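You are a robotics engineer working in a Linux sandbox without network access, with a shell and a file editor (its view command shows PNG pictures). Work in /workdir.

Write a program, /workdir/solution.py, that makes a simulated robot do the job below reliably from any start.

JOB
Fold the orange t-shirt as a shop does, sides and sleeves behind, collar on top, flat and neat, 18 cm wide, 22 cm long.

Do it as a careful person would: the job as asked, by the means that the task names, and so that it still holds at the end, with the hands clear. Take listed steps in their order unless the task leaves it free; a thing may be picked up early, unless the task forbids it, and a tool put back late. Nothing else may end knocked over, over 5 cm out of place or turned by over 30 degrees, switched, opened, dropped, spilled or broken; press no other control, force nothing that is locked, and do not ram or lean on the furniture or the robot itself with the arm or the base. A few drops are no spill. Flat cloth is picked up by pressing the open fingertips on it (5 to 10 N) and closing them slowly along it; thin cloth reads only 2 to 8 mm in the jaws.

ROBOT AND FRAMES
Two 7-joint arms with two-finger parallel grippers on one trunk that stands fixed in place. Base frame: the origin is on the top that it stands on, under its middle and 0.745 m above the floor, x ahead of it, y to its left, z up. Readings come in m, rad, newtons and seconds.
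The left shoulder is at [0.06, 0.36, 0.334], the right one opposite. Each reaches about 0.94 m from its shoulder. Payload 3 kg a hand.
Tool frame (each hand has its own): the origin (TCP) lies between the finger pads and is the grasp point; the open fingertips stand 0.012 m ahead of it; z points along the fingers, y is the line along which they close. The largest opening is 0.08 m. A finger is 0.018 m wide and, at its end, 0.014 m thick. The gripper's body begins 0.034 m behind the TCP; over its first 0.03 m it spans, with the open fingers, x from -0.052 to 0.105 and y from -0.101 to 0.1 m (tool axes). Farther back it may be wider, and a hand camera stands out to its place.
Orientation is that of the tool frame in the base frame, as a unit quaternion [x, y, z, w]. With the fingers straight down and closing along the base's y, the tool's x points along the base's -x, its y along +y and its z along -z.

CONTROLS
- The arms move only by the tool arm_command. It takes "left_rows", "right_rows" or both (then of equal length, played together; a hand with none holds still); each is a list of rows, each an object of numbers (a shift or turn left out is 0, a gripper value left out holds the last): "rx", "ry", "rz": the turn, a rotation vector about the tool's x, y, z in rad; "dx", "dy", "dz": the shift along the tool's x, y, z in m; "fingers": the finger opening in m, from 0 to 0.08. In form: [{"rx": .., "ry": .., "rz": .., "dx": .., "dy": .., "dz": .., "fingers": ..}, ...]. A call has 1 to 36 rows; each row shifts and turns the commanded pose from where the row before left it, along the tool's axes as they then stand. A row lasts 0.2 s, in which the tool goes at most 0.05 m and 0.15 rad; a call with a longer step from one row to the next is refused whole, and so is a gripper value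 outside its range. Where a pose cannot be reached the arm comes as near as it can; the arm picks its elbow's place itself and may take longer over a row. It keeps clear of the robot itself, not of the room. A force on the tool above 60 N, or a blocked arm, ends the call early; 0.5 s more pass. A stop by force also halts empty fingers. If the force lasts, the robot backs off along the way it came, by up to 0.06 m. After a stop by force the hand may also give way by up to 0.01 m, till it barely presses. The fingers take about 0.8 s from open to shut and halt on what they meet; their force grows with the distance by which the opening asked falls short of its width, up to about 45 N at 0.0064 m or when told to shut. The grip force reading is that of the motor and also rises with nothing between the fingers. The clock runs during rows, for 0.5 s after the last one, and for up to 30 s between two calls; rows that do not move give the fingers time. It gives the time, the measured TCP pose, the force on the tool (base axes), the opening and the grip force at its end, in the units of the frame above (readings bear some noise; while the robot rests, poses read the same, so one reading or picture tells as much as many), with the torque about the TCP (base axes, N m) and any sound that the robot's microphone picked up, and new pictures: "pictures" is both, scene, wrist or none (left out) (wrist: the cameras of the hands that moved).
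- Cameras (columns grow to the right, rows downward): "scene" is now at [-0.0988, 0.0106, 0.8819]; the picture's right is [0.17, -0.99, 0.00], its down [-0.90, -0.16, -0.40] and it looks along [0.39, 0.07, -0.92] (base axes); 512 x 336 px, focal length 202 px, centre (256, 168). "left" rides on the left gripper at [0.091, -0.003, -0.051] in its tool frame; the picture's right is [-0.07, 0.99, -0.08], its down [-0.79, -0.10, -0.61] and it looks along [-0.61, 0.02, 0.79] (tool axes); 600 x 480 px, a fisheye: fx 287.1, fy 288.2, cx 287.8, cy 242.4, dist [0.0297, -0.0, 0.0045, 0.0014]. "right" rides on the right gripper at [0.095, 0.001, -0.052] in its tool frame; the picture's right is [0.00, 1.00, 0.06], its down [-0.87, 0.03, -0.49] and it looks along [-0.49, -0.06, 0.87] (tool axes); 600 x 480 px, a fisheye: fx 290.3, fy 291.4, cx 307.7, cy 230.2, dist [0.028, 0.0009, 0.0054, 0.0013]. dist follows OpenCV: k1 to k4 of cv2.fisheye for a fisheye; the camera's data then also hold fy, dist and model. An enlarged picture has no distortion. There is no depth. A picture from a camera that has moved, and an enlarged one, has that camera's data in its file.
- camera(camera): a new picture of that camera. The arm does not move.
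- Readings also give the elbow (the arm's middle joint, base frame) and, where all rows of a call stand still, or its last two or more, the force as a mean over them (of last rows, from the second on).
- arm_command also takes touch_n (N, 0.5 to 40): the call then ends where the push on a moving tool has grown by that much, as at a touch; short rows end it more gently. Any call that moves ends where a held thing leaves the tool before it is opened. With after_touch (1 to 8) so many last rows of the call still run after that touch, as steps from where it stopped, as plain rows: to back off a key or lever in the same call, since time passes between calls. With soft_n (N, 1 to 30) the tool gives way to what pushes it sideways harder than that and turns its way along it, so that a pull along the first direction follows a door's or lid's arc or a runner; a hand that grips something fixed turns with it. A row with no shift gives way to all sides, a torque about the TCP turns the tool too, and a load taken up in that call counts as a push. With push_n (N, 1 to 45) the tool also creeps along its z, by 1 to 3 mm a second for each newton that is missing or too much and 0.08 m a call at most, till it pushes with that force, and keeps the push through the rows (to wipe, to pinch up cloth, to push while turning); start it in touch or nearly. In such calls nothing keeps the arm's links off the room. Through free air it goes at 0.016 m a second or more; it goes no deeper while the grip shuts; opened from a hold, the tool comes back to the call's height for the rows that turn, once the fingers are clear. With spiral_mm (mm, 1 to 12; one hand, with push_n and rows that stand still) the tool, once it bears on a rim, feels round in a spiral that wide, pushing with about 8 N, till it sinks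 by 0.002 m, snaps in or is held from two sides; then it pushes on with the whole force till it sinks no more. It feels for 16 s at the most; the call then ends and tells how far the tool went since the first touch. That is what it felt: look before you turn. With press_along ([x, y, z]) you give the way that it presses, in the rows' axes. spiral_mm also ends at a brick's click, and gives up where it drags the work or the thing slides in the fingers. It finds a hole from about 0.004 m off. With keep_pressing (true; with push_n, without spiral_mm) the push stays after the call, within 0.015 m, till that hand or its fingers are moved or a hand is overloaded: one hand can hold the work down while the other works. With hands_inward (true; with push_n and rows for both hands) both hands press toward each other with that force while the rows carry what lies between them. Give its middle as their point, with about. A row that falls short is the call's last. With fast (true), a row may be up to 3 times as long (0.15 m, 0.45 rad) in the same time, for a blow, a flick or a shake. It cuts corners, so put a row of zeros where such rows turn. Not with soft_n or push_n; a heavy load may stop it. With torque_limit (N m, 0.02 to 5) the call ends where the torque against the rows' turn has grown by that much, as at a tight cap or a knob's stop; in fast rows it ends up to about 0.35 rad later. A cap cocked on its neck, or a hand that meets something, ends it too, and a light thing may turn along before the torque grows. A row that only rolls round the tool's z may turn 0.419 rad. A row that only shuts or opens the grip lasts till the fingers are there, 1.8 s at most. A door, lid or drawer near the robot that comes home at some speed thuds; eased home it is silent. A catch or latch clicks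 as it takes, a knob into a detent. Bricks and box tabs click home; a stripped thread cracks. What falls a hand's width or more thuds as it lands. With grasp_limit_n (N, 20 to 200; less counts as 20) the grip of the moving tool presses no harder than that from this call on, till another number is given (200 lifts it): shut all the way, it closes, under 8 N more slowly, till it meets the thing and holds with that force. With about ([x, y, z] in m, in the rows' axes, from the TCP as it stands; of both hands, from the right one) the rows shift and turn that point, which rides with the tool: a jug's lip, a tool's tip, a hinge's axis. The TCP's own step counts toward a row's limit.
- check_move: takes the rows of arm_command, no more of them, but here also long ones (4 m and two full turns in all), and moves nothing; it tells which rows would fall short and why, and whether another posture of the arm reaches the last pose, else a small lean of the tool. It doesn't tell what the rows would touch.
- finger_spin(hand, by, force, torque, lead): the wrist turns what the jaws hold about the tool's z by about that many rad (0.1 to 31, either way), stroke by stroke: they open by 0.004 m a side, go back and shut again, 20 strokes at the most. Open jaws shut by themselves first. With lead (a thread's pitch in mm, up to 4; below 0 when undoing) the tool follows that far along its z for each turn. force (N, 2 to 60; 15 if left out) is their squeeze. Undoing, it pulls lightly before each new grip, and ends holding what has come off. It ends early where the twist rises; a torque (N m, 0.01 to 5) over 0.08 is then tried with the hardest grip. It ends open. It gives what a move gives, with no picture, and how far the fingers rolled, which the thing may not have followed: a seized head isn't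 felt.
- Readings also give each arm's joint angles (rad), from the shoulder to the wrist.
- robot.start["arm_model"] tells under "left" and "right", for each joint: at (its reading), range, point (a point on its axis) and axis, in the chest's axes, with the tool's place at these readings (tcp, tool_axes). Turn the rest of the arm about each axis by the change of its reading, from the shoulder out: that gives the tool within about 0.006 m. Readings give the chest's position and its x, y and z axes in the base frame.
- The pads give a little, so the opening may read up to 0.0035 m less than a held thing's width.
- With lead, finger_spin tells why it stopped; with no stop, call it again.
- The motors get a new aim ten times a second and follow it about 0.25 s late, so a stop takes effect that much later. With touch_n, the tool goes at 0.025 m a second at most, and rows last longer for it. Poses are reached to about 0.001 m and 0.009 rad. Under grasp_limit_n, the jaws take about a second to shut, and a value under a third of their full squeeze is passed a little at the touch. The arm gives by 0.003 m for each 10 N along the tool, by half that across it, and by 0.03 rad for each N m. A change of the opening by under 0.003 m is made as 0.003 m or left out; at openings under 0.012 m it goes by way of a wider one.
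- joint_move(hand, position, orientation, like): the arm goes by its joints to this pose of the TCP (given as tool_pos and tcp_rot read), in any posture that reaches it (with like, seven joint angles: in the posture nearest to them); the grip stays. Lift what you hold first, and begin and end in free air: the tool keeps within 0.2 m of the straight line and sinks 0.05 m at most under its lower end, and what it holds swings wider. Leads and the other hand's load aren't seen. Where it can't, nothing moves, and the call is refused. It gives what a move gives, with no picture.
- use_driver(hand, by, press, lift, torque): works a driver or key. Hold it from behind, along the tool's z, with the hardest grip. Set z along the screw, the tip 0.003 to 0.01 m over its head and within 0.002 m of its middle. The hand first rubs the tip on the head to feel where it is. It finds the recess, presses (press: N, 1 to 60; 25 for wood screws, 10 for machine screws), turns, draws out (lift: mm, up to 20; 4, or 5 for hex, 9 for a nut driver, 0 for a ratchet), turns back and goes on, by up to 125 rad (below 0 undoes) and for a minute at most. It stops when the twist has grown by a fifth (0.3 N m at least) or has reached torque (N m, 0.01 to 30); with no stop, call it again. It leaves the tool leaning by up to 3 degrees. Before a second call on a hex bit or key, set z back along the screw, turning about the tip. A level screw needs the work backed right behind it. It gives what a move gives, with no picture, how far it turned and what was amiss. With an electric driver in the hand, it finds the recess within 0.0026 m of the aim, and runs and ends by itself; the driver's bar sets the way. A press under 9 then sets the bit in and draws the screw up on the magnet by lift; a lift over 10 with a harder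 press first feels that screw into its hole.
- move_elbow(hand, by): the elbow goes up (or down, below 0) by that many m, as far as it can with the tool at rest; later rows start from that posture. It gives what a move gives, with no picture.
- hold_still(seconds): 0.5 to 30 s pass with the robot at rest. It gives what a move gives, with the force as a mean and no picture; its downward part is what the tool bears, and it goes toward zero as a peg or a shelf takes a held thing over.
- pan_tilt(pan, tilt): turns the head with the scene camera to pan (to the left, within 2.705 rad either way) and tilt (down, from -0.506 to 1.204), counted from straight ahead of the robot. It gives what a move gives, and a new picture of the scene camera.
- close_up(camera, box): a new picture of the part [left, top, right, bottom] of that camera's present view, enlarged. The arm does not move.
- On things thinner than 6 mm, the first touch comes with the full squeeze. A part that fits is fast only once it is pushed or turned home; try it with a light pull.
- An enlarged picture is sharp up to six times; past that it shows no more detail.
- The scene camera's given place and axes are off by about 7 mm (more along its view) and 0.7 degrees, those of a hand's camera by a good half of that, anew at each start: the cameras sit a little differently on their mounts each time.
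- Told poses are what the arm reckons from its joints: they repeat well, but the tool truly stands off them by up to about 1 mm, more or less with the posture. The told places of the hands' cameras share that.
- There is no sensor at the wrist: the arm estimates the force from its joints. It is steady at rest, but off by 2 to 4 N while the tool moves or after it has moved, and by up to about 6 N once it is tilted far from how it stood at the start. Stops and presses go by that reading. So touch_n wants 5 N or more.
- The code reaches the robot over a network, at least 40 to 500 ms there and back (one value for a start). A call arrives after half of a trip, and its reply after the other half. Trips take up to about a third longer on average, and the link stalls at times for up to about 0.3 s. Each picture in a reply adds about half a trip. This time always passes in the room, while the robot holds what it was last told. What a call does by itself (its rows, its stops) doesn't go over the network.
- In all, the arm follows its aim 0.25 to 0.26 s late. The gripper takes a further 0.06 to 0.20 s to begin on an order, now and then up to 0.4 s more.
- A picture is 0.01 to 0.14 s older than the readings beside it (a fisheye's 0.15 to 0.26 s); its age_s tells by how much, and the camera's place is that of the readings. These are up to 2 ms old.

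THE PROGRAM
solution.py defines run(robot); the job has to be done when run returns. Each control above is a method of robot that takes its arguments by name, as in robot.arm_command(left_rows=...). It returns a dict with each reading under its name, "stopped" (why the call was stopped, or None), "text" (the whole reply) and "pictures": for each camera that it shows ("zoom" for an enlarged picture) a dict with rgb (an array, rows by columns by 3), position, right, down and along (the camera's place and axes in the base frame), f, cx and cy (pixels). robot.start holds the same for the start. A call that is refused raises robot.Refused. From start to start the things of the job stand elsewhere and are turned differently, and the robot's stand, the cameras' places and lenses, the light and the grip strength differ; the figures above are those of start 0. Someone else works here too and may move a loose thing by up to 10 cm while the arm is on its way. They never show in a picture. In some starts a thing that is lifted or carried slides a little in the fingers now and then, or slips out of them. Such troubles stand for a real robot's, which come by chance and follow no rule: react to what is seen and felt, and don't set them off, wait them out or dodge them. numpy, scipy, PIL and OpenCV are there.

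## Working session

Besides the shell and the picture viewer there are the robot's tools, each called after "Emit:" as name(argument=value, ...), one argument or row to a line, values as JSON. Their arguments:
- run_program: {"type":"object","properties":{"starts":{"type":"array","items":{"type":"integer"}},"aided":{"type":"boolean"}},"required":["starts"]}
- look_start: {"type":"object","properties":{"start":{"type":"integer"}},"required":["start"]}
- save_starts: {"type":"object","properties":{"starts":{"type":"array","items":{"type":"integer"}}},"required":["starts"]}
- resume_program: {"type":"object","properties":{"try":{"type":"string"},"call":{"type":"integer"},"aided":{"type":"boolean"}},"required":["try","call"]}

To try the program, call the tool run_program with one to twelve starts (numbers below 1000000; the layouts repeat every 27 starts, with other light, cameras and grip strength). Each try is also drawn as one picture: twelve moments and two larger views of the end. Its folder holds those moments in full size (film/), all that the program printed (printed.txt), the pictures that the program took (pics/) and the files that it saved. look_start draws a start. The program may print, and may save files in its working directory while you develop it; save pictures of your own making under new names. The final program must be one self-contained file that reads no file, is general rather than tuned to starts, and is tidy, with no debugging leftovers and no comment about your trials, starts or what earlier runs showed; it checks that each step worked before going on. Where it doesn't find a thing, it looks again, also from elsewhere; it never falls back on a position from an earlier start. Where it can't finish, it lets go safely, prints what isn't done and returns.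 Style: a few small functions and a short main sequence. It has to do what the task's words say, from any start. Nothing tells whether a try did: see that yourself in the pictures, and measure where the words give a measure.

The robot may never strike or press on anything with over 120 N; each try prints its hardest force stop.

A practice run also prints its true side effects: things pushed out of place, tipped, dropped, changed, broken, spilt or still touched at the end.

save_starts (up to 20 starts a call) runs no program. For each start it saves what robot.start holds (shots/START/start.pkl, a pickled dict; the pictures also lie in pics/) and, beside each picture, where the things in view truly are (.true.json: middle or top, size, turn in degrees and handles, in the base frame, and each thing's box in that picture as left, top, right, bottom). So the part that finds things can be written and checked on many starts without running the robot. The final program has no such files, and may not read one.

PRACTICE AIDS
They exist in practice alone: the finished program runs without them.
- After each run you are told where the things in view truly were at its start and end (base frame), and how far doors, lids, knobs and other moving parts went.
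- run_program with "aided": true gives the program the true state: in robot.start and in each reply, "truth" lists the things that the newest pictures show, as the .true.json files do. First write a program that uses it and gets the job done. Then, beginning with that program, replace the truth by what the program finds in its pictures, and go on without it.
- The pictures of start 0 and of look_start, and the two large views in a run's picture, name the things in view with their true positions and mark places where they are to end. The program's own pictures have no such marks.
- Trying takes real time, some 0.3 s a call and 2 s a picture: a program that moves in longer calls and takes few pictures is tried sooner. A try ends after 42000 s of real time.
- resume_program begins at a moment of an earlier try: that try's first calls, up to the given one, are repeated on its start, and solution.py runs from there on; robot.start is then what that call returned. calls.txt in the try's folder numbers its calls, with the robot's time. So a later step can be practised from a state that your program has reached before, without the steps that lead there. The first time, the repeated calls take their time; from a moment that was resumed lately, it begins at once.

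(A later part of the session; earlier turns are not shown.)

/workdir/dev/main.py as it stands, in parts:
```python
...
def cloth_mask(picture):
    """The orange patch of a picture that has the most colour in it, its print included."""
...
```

Emit:
run_program(
  starts=[749873,947164,986005,233438,339603,698650,425438,539397,78468,424578,233397,42594],
)

```text
start 749873: the program ran to its end; ended at 209 s after 76 calls; force stops 0; side effects: none; picture: runs/044_start749873/film.png
truly, at the start (base frame, m): orange t-shirt middle [0.293, 0.088, -0.007], its own corners (two of the hem, then the upper outer ends) [[0.058, 0.25, -0.007], [0.064, -0.083, -0.007], [0.411, -0.163, -0.006], [0.403, 0.342, -0.006]], the middle of its top edge [0.496, 0.091, -0.007], 100% lying open; waybill printer middle [0.349, -0.239, 0.047], turned -100.0 degrees
truly, at the end (base frame, m): orange t-shirt middle [0.409, 0.077, 0.003], its own corners (two of the hem, then the upper outer ends) [[0.506, 0.108, -0.007], [0.501, 0.123, -0.004], [0.414, 0.124, 0.0], [0.418, 0.045, -0.008]], the middle of its top edge [0.497, 0.142, 0.013], 25% lying open; waybill printer middle [0.349, -0.239, 0.047], turned -100.0 degrees; desk scanner middle [0.352, -0.39, 0.074], turned -96.0 degrees; orange plug middle [0.247, -0.279, -0.003], turned 8.0 degrees; white plug middle [0.141, -0.224, -0.003], turned -20.0 degrees; black plug middle [0.189, -0.482, -0.002], turned 0.0 degrees
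The folded shirt is 17.3 cm wide and 23.3 cm long.
The folded shirt is 17.6 cm wide and 23.0 cm long.

start 947164: the program ran to its end; ended at 201 s after 76 calls; force stops 0; side effects: none; picture: runs/044_start947164/film.png
truly, at the start (base frame, m): orange t-shirt middle [0.388, 0.071, -0.005], its own corners (two of the hem, then the upper outer ends) [[0.186, 0.272, -0.006], [0.132, -0.056, -0.005], [0.46, -0.197, -0.005], [0.542, 0.301, -0.005]], the middle of its top edge [0.588, 0.038, -0.006], 100% lying open; waybill printer middle [0.45, -0.298, 0.048], turned -97.0 degrees; desk scanner middle [0.433, -0.437, 0.075], turned -97.0 degrees; orange plug middle [0.321, -0.2, -0.002], turned 48.0 degrees
truly, at the end (base frame, m): orange t-shirt middle [0.447, 0.065, 0.002], its own corners (two of the hem, then the upper outer ends) [[0.539, 0.087, -0.006], [0.558, 0.101, -0.005], [0.435, 0.122, 0.002], [0.484, 0.026, -0.007]], the middle of its top edge [0.551, 0.093, 0.006], 28% lying open; waybill printer middle [0.45, -0.298, 0.048], turned -97.0 degrees; desk scanner middle [0.433, -0.437, 0.075], turned -97.0 degrees; orange plug middle [0.321, -0.2, -0.002], turned 48.0 degrees; white plug middle [0.168, -0.288, -0.002], turned -17.0 degrees; black plug middle [0.223, -0.481, -0.001], turned -7.0 degrees
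The folded shirt is 19.2 cm wide and 23.3 cm long.
The folded shirt is 19.4 cm wide and 22.8 cm long.

start 986005: the program ran to its end; ended at 180 s after 63 calls; force stops 0; side effects: none; picture: runs/044_start986005/film.png
truly, at the start (base frame, m): orange t-shirt middle [0.389, 0.122, -0.004], its own corners (two of the hem, then the upper outer ends) [[0.183, 0.319, -0.004], [0.137, -0.011, -0.004], [0.468, -0.144, -0.003], [0.537, 0.356, -0.003]], the middle of its top edge [0.59, 0.094, -0.004], 100% lying open; waybill printer middle [0.4, -0.285, 0.049], turned -113.0 degrees
truly, at the end (base frame, m): orange t-shirt middle [0.448, 0.062, 0.004], its own corners (two of the hem, then the upper outer ends) [[0.541, 0.074, -0.005], [0.558, 0.103, -0.003], [0.435, 0.119, 0.003], [0.483, 0.019, -0.005]], the middle of its top edge [0.549, 0.092, 0.008], 28% lying open; waybill printer middle [0.4, -0.285, 0.049], turned -113.0 degrees; desk scanner middle [0.372, -0.429, 0.077], turned -101.0 degrees; orange plug middle [0.28, -0.279, -0.001], turned -58.0 degrees; white plug middle [0.189, -0.274, -0.001], turned -35.0 degrees; black plug middle [0.196, -0.477, 0.0], turned -7.0 degrees
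The folded shirt is 19.1 cm wide and 22.6 cm long.
The folded shirt is 19.4 cm wide and 22.7 cm long.

start 233438: the program ran to its end; ended at 178 s after 63 calls; force stops 0; side effects: none; picture: runs/044_start233438/film.png
truly, at the start (base frame, m): orange t-shirt middle [0.455, 0.189, -0.002], its own corners (two of the hem, then the upper outer ends) [[0.218, 0.348, -0.003], [0.229, 0.015, -0.002], [0.578, -0.06, -0.002], [0.561, 0.444, -0.002]], the middle of its top edge [0.658, 0.195, -0.003], 100% lying open; waybill printer middle [0.438, -0.214, 0.051], turned -106.0 degrees; orange plug middle [0.339, -0.198, 0.001], turned -43.0 degrees; desk scanner middle [0.465, -0.368, 0.079], turned -99.0 degrees
truly, at the end (base frame, m): orange t-shirt middle [0.445, 0.105, 0.006], its own corners (two of the hem, then the upper outer ends) [[0.532, 0.144, -0.003], [0.553, 0.156, -0.002], [0.425, 0.159, 0.005], [0.49, 0.063, -0.003]], the middle of its top edge [0.537, 0.16, 0.007], 27% lying open; waybill printer middle [0.438, -0.214, 0.051], turned -106.0 degrees; desk scanner middle [0.465, -0.368, 0.079], turned -99.0 degrees; orange plug middle [0.339, -0.198, 0.001], turned -43.0 degrees; white plug middle [0.235, -0.297, 0.001], turned 37.0 degrees; black plug middle [0.284, -0.464, 0.002], turned 3.0 degrees
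The folded shirt is 18.5 cm wide and 22.9 cm long.
The folded shirt is 18.9 cm wide and 22.6 cm long.

start 339603: the program ran to its end; ended at 173 s after 63 calls; force stops 0; side effects: none; picture: runs/044_start339603/film.png
truly, at the start (base frame, m): orange t-shirt middle [0.459, 0.21, 0.0], its own corners (two of the hem, then the upper outer ends) [[0.212, 0.352, 0.0], [0.245, 0.021, 0.0], [0.598, -0.03, 0.001], [0.547, 0.472, 0.001]], the middle of its top edge [0.66, 0.23, 0.0], 100% lying open; waybill printer middle [0.487, -0.214, 0.054], turned -76.0 degrees; orange plug middle [0.375, -0.212, 0.004], turned 17.0 degrees; white plug middle [0.306, -0.201, 0.004], turned -4.0 degrees; desk scanner middle [0.511, -0.371, 0.081], turned -86.0 degrees
truly, at the end (base frame, m): orange t-shirt middle [0.446, 0.104, 0.008], its own corners (two of the hem, then the upper outer ends) [[0.542, 0.139, 0.0], [0.543, 0.165, 0.004], [0.435, 0.165, 0.007], [0.485, 0.05, -0.001]], the middle of its top edge [0.533, 0.161, 0.013], 26% lying open; waybill printer middle [0.487, -0.214, 0.054], turned -76.0 degrees; orange plug middle [0.375, -0.212, 0.004], turned 17.0 degrees; white plug middle [0.306, -0.201, 0.004], turned -4.0 degrees; desk scanner middle [0.511, -0.371, 0.081], turned -86.0 degrees; black plug middle [0.314, -0.454, 0.005], turned 4.0 degrees
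The folded shirt is 18.0 cm wide and 22.6 cm long.
The folded shirt is 18.3 cm wide and 22.6 cm long.

start 698650: the program ran to its end; ended at 170 s after 63 calls; force stops 0; side effects: none; picture: runs/044_start698650/film.png
truly, at the start (base frame, m): orange t-shirt middle [0.387, 0.089, -0.004], its own corners (two of the hem, then the upper outer ends) [[0.147, 0.243, -0.004], [0.164, -0.09, -0.004], [0.514, -0.157, -0.003], [0.488, 0.347, -0.003]], the middle of its top edge [0.589, 0.1, -0.004], 100% lying open; waybill printer middle [0.379, -0.302, 0.05], turned -94.0 degrees
truly, at the end (base frame, m): orange t-shirt middle [0.418, 0.063, 0.005], its own corners (two of the hem, then the upper outer ends) [[0.509, 0.095, -0.005], [0.509, 0.082, -0.004], [0.419, 0.123, 0.004], [0.45, 0.021, -0.005]], the middle of its top edge [0.517, 0.109, 0.008], 28% lying open; waybill printer middle [0.379, -0.302, 0.05], turned -94.0 degrees; desk scanner middle [0.359, -0.44, 0.077], turned -93.0 degrees; orange plug middle [0.237, -0.302, 0.0], turned 54.0 degrees; white plug middle [0.158, -0.311, 0.0], turned 16.0 degrees
The folded shirt is 19.1 cm wide and 23.0 cm long.
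The folded shirt is 19.5 cm wide and 22.9 cm long.

start 425438: the program ran to its end; ended at 199 s after 76 calls; force stops 0; side effects: none; picture: runs/044_start425438/film.png
truly, at the start (base frame, m): orange t-shirt middle [0.326, 0.078, -0.004], its own corners (two of the hem, then the upper outer ends) [[0.093, 0.242, -0.005], [0.096, -0.091, -0.004], [0.443, -0.174, -0.004], [0.438, 0.331, -0.004]], the middle of its top edge [0.529, 0.079, -0.005], 100% lying open; waybill printer middle [0.324, -0.264, 0.049], turned -98.0 degrees
truly, at the end (base frame, m): orange t-shirt middle [0.397, 0.063, 0.004], its own corners (two of the hem, then the upper outer ends) [[0.48, 0.106, -0.005], [0.492, 0.113, -0.002], [0.393, 0.127, 0.003], [0.436, 0.019, -0.006]], the middle of its top edge [0.496, 0.114, 0.005], 27% lying open; waybill printer middle [0.324, -0.264, 0.049], turned -98.0 degrees; desk scanner middle [0.346, -0.408, 0.076], turned -86.0 degrees; orange plug middle [0.195, -0.201, -0.001], turned -40.0 degrees; white plug middle [0.167, -0.269, -0.001], turned -35.0 degrees; black plug middle [0.177, -0.473, 0.0], turned 0.0 degrees
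The folded shirt is 18.5 cm wide and 23.2 cm long.
The folded shirt is 18.6 cm wide and 23.2 cm long.

start 539397: the program ran to its end; ended at 173 s after 63 calls; force stops 0; side effects: none; picture: runs/044_start539397/film.png
truly, at the start (base frame, m): orange t-shirt middle [0.399, 0.251, -0.005], its own corners (two of the hem, then the upper outer ends) [[0.163, 0.412, -0.005], [0.171, 0.079, -0.005], [0.519, 0.001, -0.004], [0.508, 0.506, -0.004]], the middle of its top edge [0.602, 0.255, -0.005], 100% lying open; waybill printer middle [0.404, -0.16, 0.049], turned -98.0 degrees; orange plug middle [0.29, -0.091, -0.001], turned 38.0 degrees
truly, at the end (base frame, m): orange t-shirt middle [0.442, 0.183, 0.004], its own corners (two of the hem, then the upper outer ends) [[0.52, 0.226, -0.005], [0.532, 0.241, -0.005], [0.437, 0.243, 0.002], [0.46, 0.143, -0.006]], the middle of its top edge [0.535, 0.246, 0.001], 27% lying open; waybill printer middle [0.404, -0.16, 0.049], turned -98.0 degrees; desk scanner middle [0.47, -0.315, 0.076], turned -84.0 degrees; black plug middle [0.275, -0.403, 0.0], turned 6.0 degrees; white plug middle [0.242, -0.142, -0.001], turned 3.0 degrees; orange plug middle [0.29, -0.091, -0.001], turned 38.0 degrees; booking computer middle [0.469, -0.51, 0.025], turned -81.0 degrees
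The folded shirt is 18.1 cm wide and 23.6 cm long.
The folded shirt is 18.3 cm wide and 23.3 cm long.

start 78468: the program ran to its end; ended at 209 s after 76 calls; force stops 0; side effects: none; picture: runs/044_start78468/film.png
truly, at the start (base frame, m): orange t-shirt middle [0.463, 0.179, -0.002], its own corners (two of the hem, then the upper outer ends) [[0.21, 0.311, -0.003], [0.258, -0.019, -0.002], [0.613, -0.054, -0.002], [0.54, 0.445, -0.002]], the middle of its top edge [0.664, 0.209, -0.003], 100% lying open; waybill printer middle [0.462, -0.135, 0.051], turned -52.0 degrees; desk scanner middle [0.497, -0.283, 0.079], turned -63.0 degrees; orange plug middle [0.348, -0.169, 0.001], turned 35.0 degrees
truly, at the end (base frame, m): orange t-shirt middle [0.433, 0.189, 0.007], its own corners (two of the hem, then the upper outer ends) [[0.516, 0.233, -0.003], [0.519, 0.251, 0.002], [0.413, 0.242, 0.005], [0.475, 0.145, -0.003]], the middle of its top edge [0.518, 0.256, 0.008], 25% lying open; desk scanner middle [0.497, -0.283, 0.079], turned -63.0 degrees; waybill printer middle [0.462, -0.135, 0.051], turned -52.0 degrees; orange plug middle [0.348, -0.169, 0.001], turned 35.0 degrees; black plug middle [0.317, -0.392, 0.002], turned 6.0 degrees; white plug middle [0.256, -0.128, 0.001], turned -40.0 degrees; booking computer middle [0.51, -0.492, 0.028], turned -84.0 degrees
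The folded shirt is 16.9 cm wide and 22.6 cm long.
The folded shirt is 17.3 cm wide and 22.2 cm long.

start 424578: the program ran to its end; ended at 197 s after 76 calls; force stops 0; side effects: none; picture: runs/044_start424578/film.png
truly, at the start (base frame, m): orange t-shirt middle [0.368, 0.086, -0.004], its own corners (two of the hem, then the upper outer ends) [[0.129, 0.242, -0.005], [0.144, -0.09, -0.004], [0.493, -0.16, -0.004], [0.471, 0.344, -0.004]], the middle of its top edge [0.571, 0.095, -0.005], 100% lying open; waybill printer middle [0.407, -0.273, 0.049], turned -125.0 degrees; desk scanner middle [0.434, -0.432, 0.076], turned -95.0 degrees
truly, at the end (base frame, m): orange t-shirt middle [0.446, 0.061, 0.006], its own corners (two of the hem, then the upper outer ends) [[0.539, 0.071, -0.005], [0.54, 0.078, -0.002], [0.448, 0.108, 0.002], [0.465, 0.018, -0.006]], the middle of its top edge [0.543, 0.103, 0.003], 26% lying open; waybill printer middle [0.407, -0.273, 0.049], turned -125.0 degrees; desk scanner middle [0.434, -0.432, 0.076], turned -95.0 degrees; orange plug middle [0.244, -0.242, -0.001], turned 3.0 degrees; white plug middle [0.136, -0.271, -0.001], turned -53.0 degrees; black plug middle [0.225, -0.482, 0.0], turned -5.0 degrees
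The folded shirt is 17.8 cm wide and 23.2 cm long.
The folded shirt is 18.2 cm wide and 23.2 cm long.

start 233397: the program ran to its end; ended at 224 s after 76 calls; force stops 0; side effects: none; picture: runs/044_start233397/film.png
truly, at the start (base frame, m): orange t-shirt middle [0.394, 0.066, 0.001], its own corners (two of the hem, then the upper outer ends) [[0.15, 0.214, 0.0], [0.175, -0.118, 0.001], [0.527, -0.177, 0.001], [0.489, 0.326, 0.001]], the middle of its top edge [0.596, 0.081, 0.0], 100% lying open; waybill printer middle [0.408, -0.274, 0.054], turned -95.0 degrees; orange plug middle [0.306, -0.218, 0.004], turned -58.0 degrees; desk scanner middle [0.407, -0.431, 0.082], turned -87.0 degrees
truly, at the end (base frame, m): orange t-shirt middle [0.451, 0.057, 0.01], its own corners (two of the hem, then the upper outer ends) [[0.547, 0.078, 0.005], [0.544, 0.078, 0.0], [0.451, 0.109, 0.008], [0.486, 0.003, 0.0]], the middle of its top edge [0.548, 0.096, 0.011], 27% lying open; waybill printer middle [0.408, -0.274, 0.054], turned -95.0 degrees; desk scanner middle [0.407, -0.431, 0.082], turned -87.0 degrees; orange plug middle [0.306, -0.218, 0.004], turned -58.0 degrees; white plug middle [0.212, -0.297, 0.004], turned -1.0 degrees; black plug middle [0.211, -0.505, 0.005], turned -7.0 degrees
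The folded shirt is 17.4 cm wide and 22.4 cm long.
The folded shirt is 17.8 cm wide and 22.6 cm long.

start 42594: the program ran to its end; ended at 167 s after 63 calls; force stops 0; side effects: none; picture: runs/044_start42594/film.png
truly, at the start (base frame, m): orange t-shirt middle [0.437, 0.115, -0.005], its own corners (two of the hem, then the upper outer ends) [[0.238, 0.319, -0.006], [0.18, -0.009, -0.005], [0.505, -0.154, -0.005], [0.594, 0.343, -0.005]], the middle of its top edge [0.637, 0.079, -0.006], 100% lying open; waybill printer middle [0.367, -0.273, 0.048], turned -104.0 degrees
truly, at the end (base frame, m): orange t-shirt middle [0.44, 0.059, 0.004], its own corners (two of the hem, then the upper outer ends) [[0.539, 0.093, -0.006], [0.538, 0.108, -0.003], [0.423, 0.111, 0.002], [0.481, 0.005, -0.006]], the middle of its top edge [0.531, 0.109, 0.015], 27% lying open; waybill printer middle [0.367, -0.273, 0.048], turned -104.0 degrees; desk scanner middle [0.384, -0.418, 0.076], turned -93.0 degrees; orange plug middle [0.252, -0.272, -0.002], turned -12.0 degrees; white plug middle [0.116, -0.278, -0.002], turned -4.0 degrees; black plug middle [0.205, -0.508, -0.001], turned -2.0 degrees
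The folded shirt is 18.3 cm wide and 23.2 cm long.
The folded shirt is 18.4 cm wide and 22.9 cm long.
```

```bash
cd /workdir && cmp solution.py runs/044_start42594/solution.py && echo "solution.py is the file that was tried" && OMP_NUM_THREADS=1 python dev/rect2.py 044 && cat runs/044_*/printed.txt | grep -v "cm wide"; grep -n "open(\|imwrite\|truth\|pickle\|print(" solution.py; wc -l solution.py
```

```text
solution.py is the file that was tried
468:    print(f"The folded shirt is {100 * width:.1f} cm wide and {100 * length:.1f} cm long.")
507:        print(f"The shirt is not folded as asked: {problem}.")
507 solution.py
```

View /workdir/dev/m1.png

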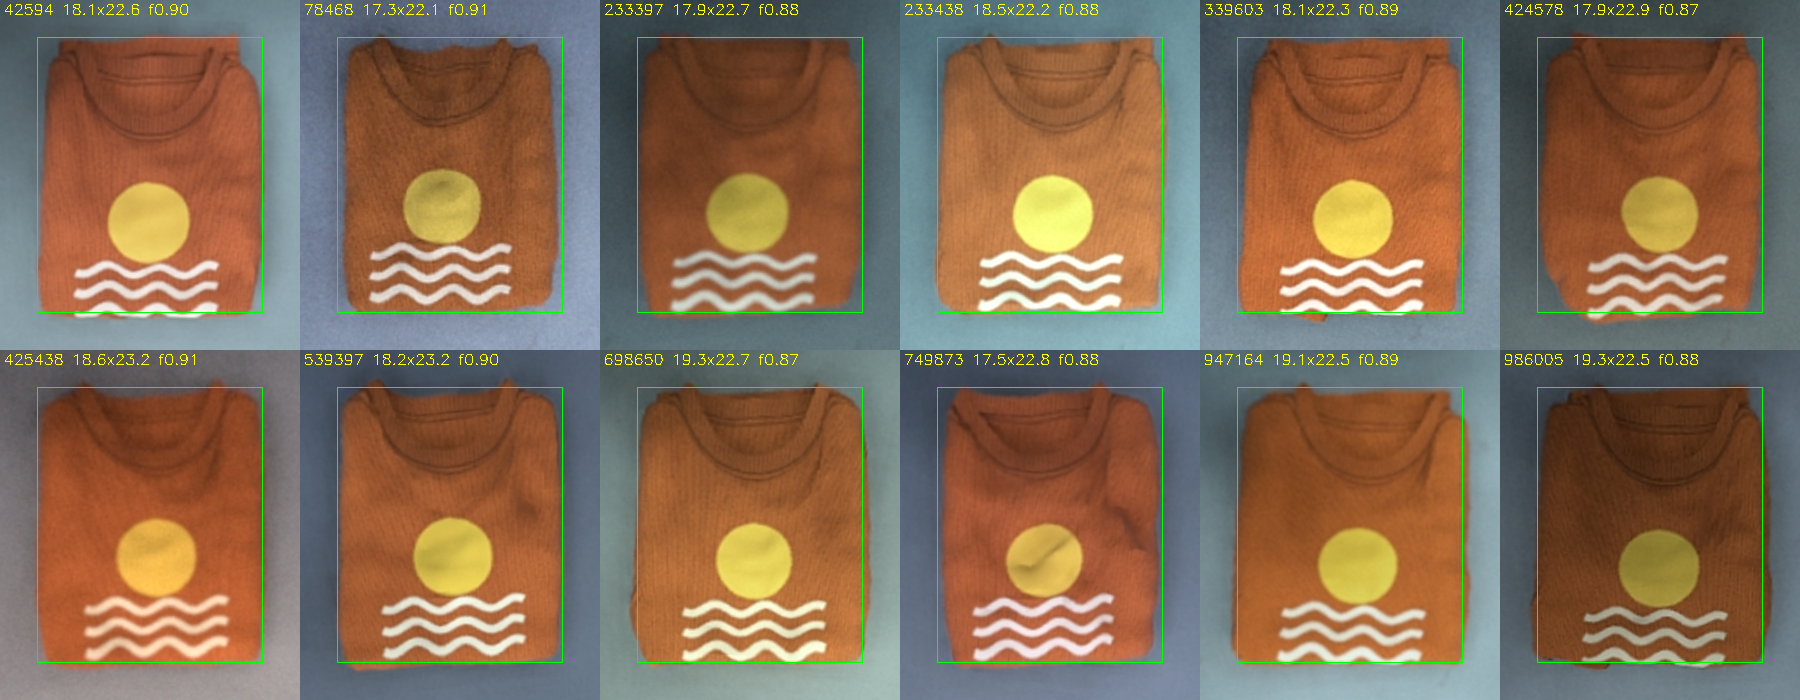

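```bash
cd /workdir && ls runs/044_start749873/film | tail -4; python - <<'EOF'
import sys,glob; sys.path.insert(0,'/workdir/dev')
from main import *
ims=[]
for s in (749873,42594,425438):
    f=sorted(glob.glob(f'runs/044_start{s}/pics/*left.png'))[-1]; im=cv2.imread(f)
    px=np.argwhere(cloth_mask({'rgb':im[...,::-1]})); c=(px.min(0)+px.max(0))//2; h=110; c=np.maximum(c,h)
    ims.append(cv2.resize(im[c[0]-h:c[0]+h,c[1]-h:c[1]+h],(560,560),interpolation=cv2.INTER_CUBIC)); cv2.putText(ims[-1],str(s),(5,20),0,0.7,(0,255,255),1)
cv2.imwrite('dev/m2.png',np.hstack(ims))
EOF
```

```text
08_142s.png
09_161s.png
10_189s.png
11_209s.png
```

View /workdir/dev/m2.png

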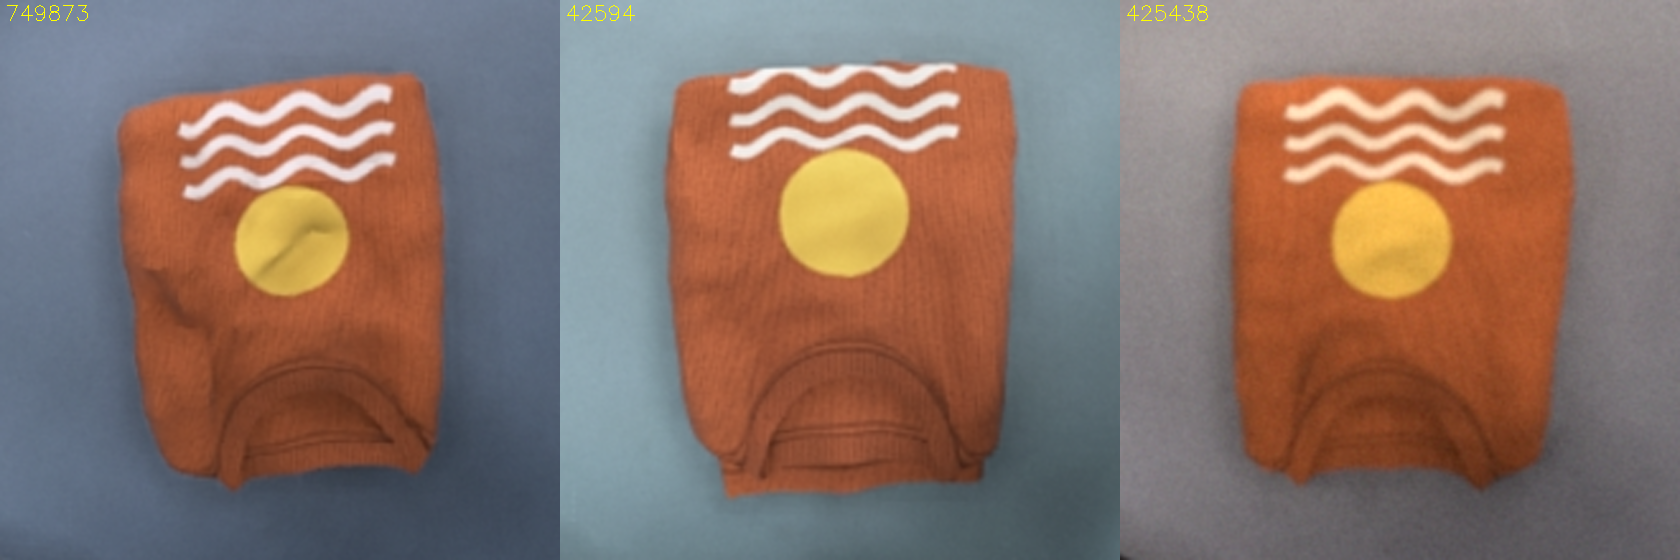

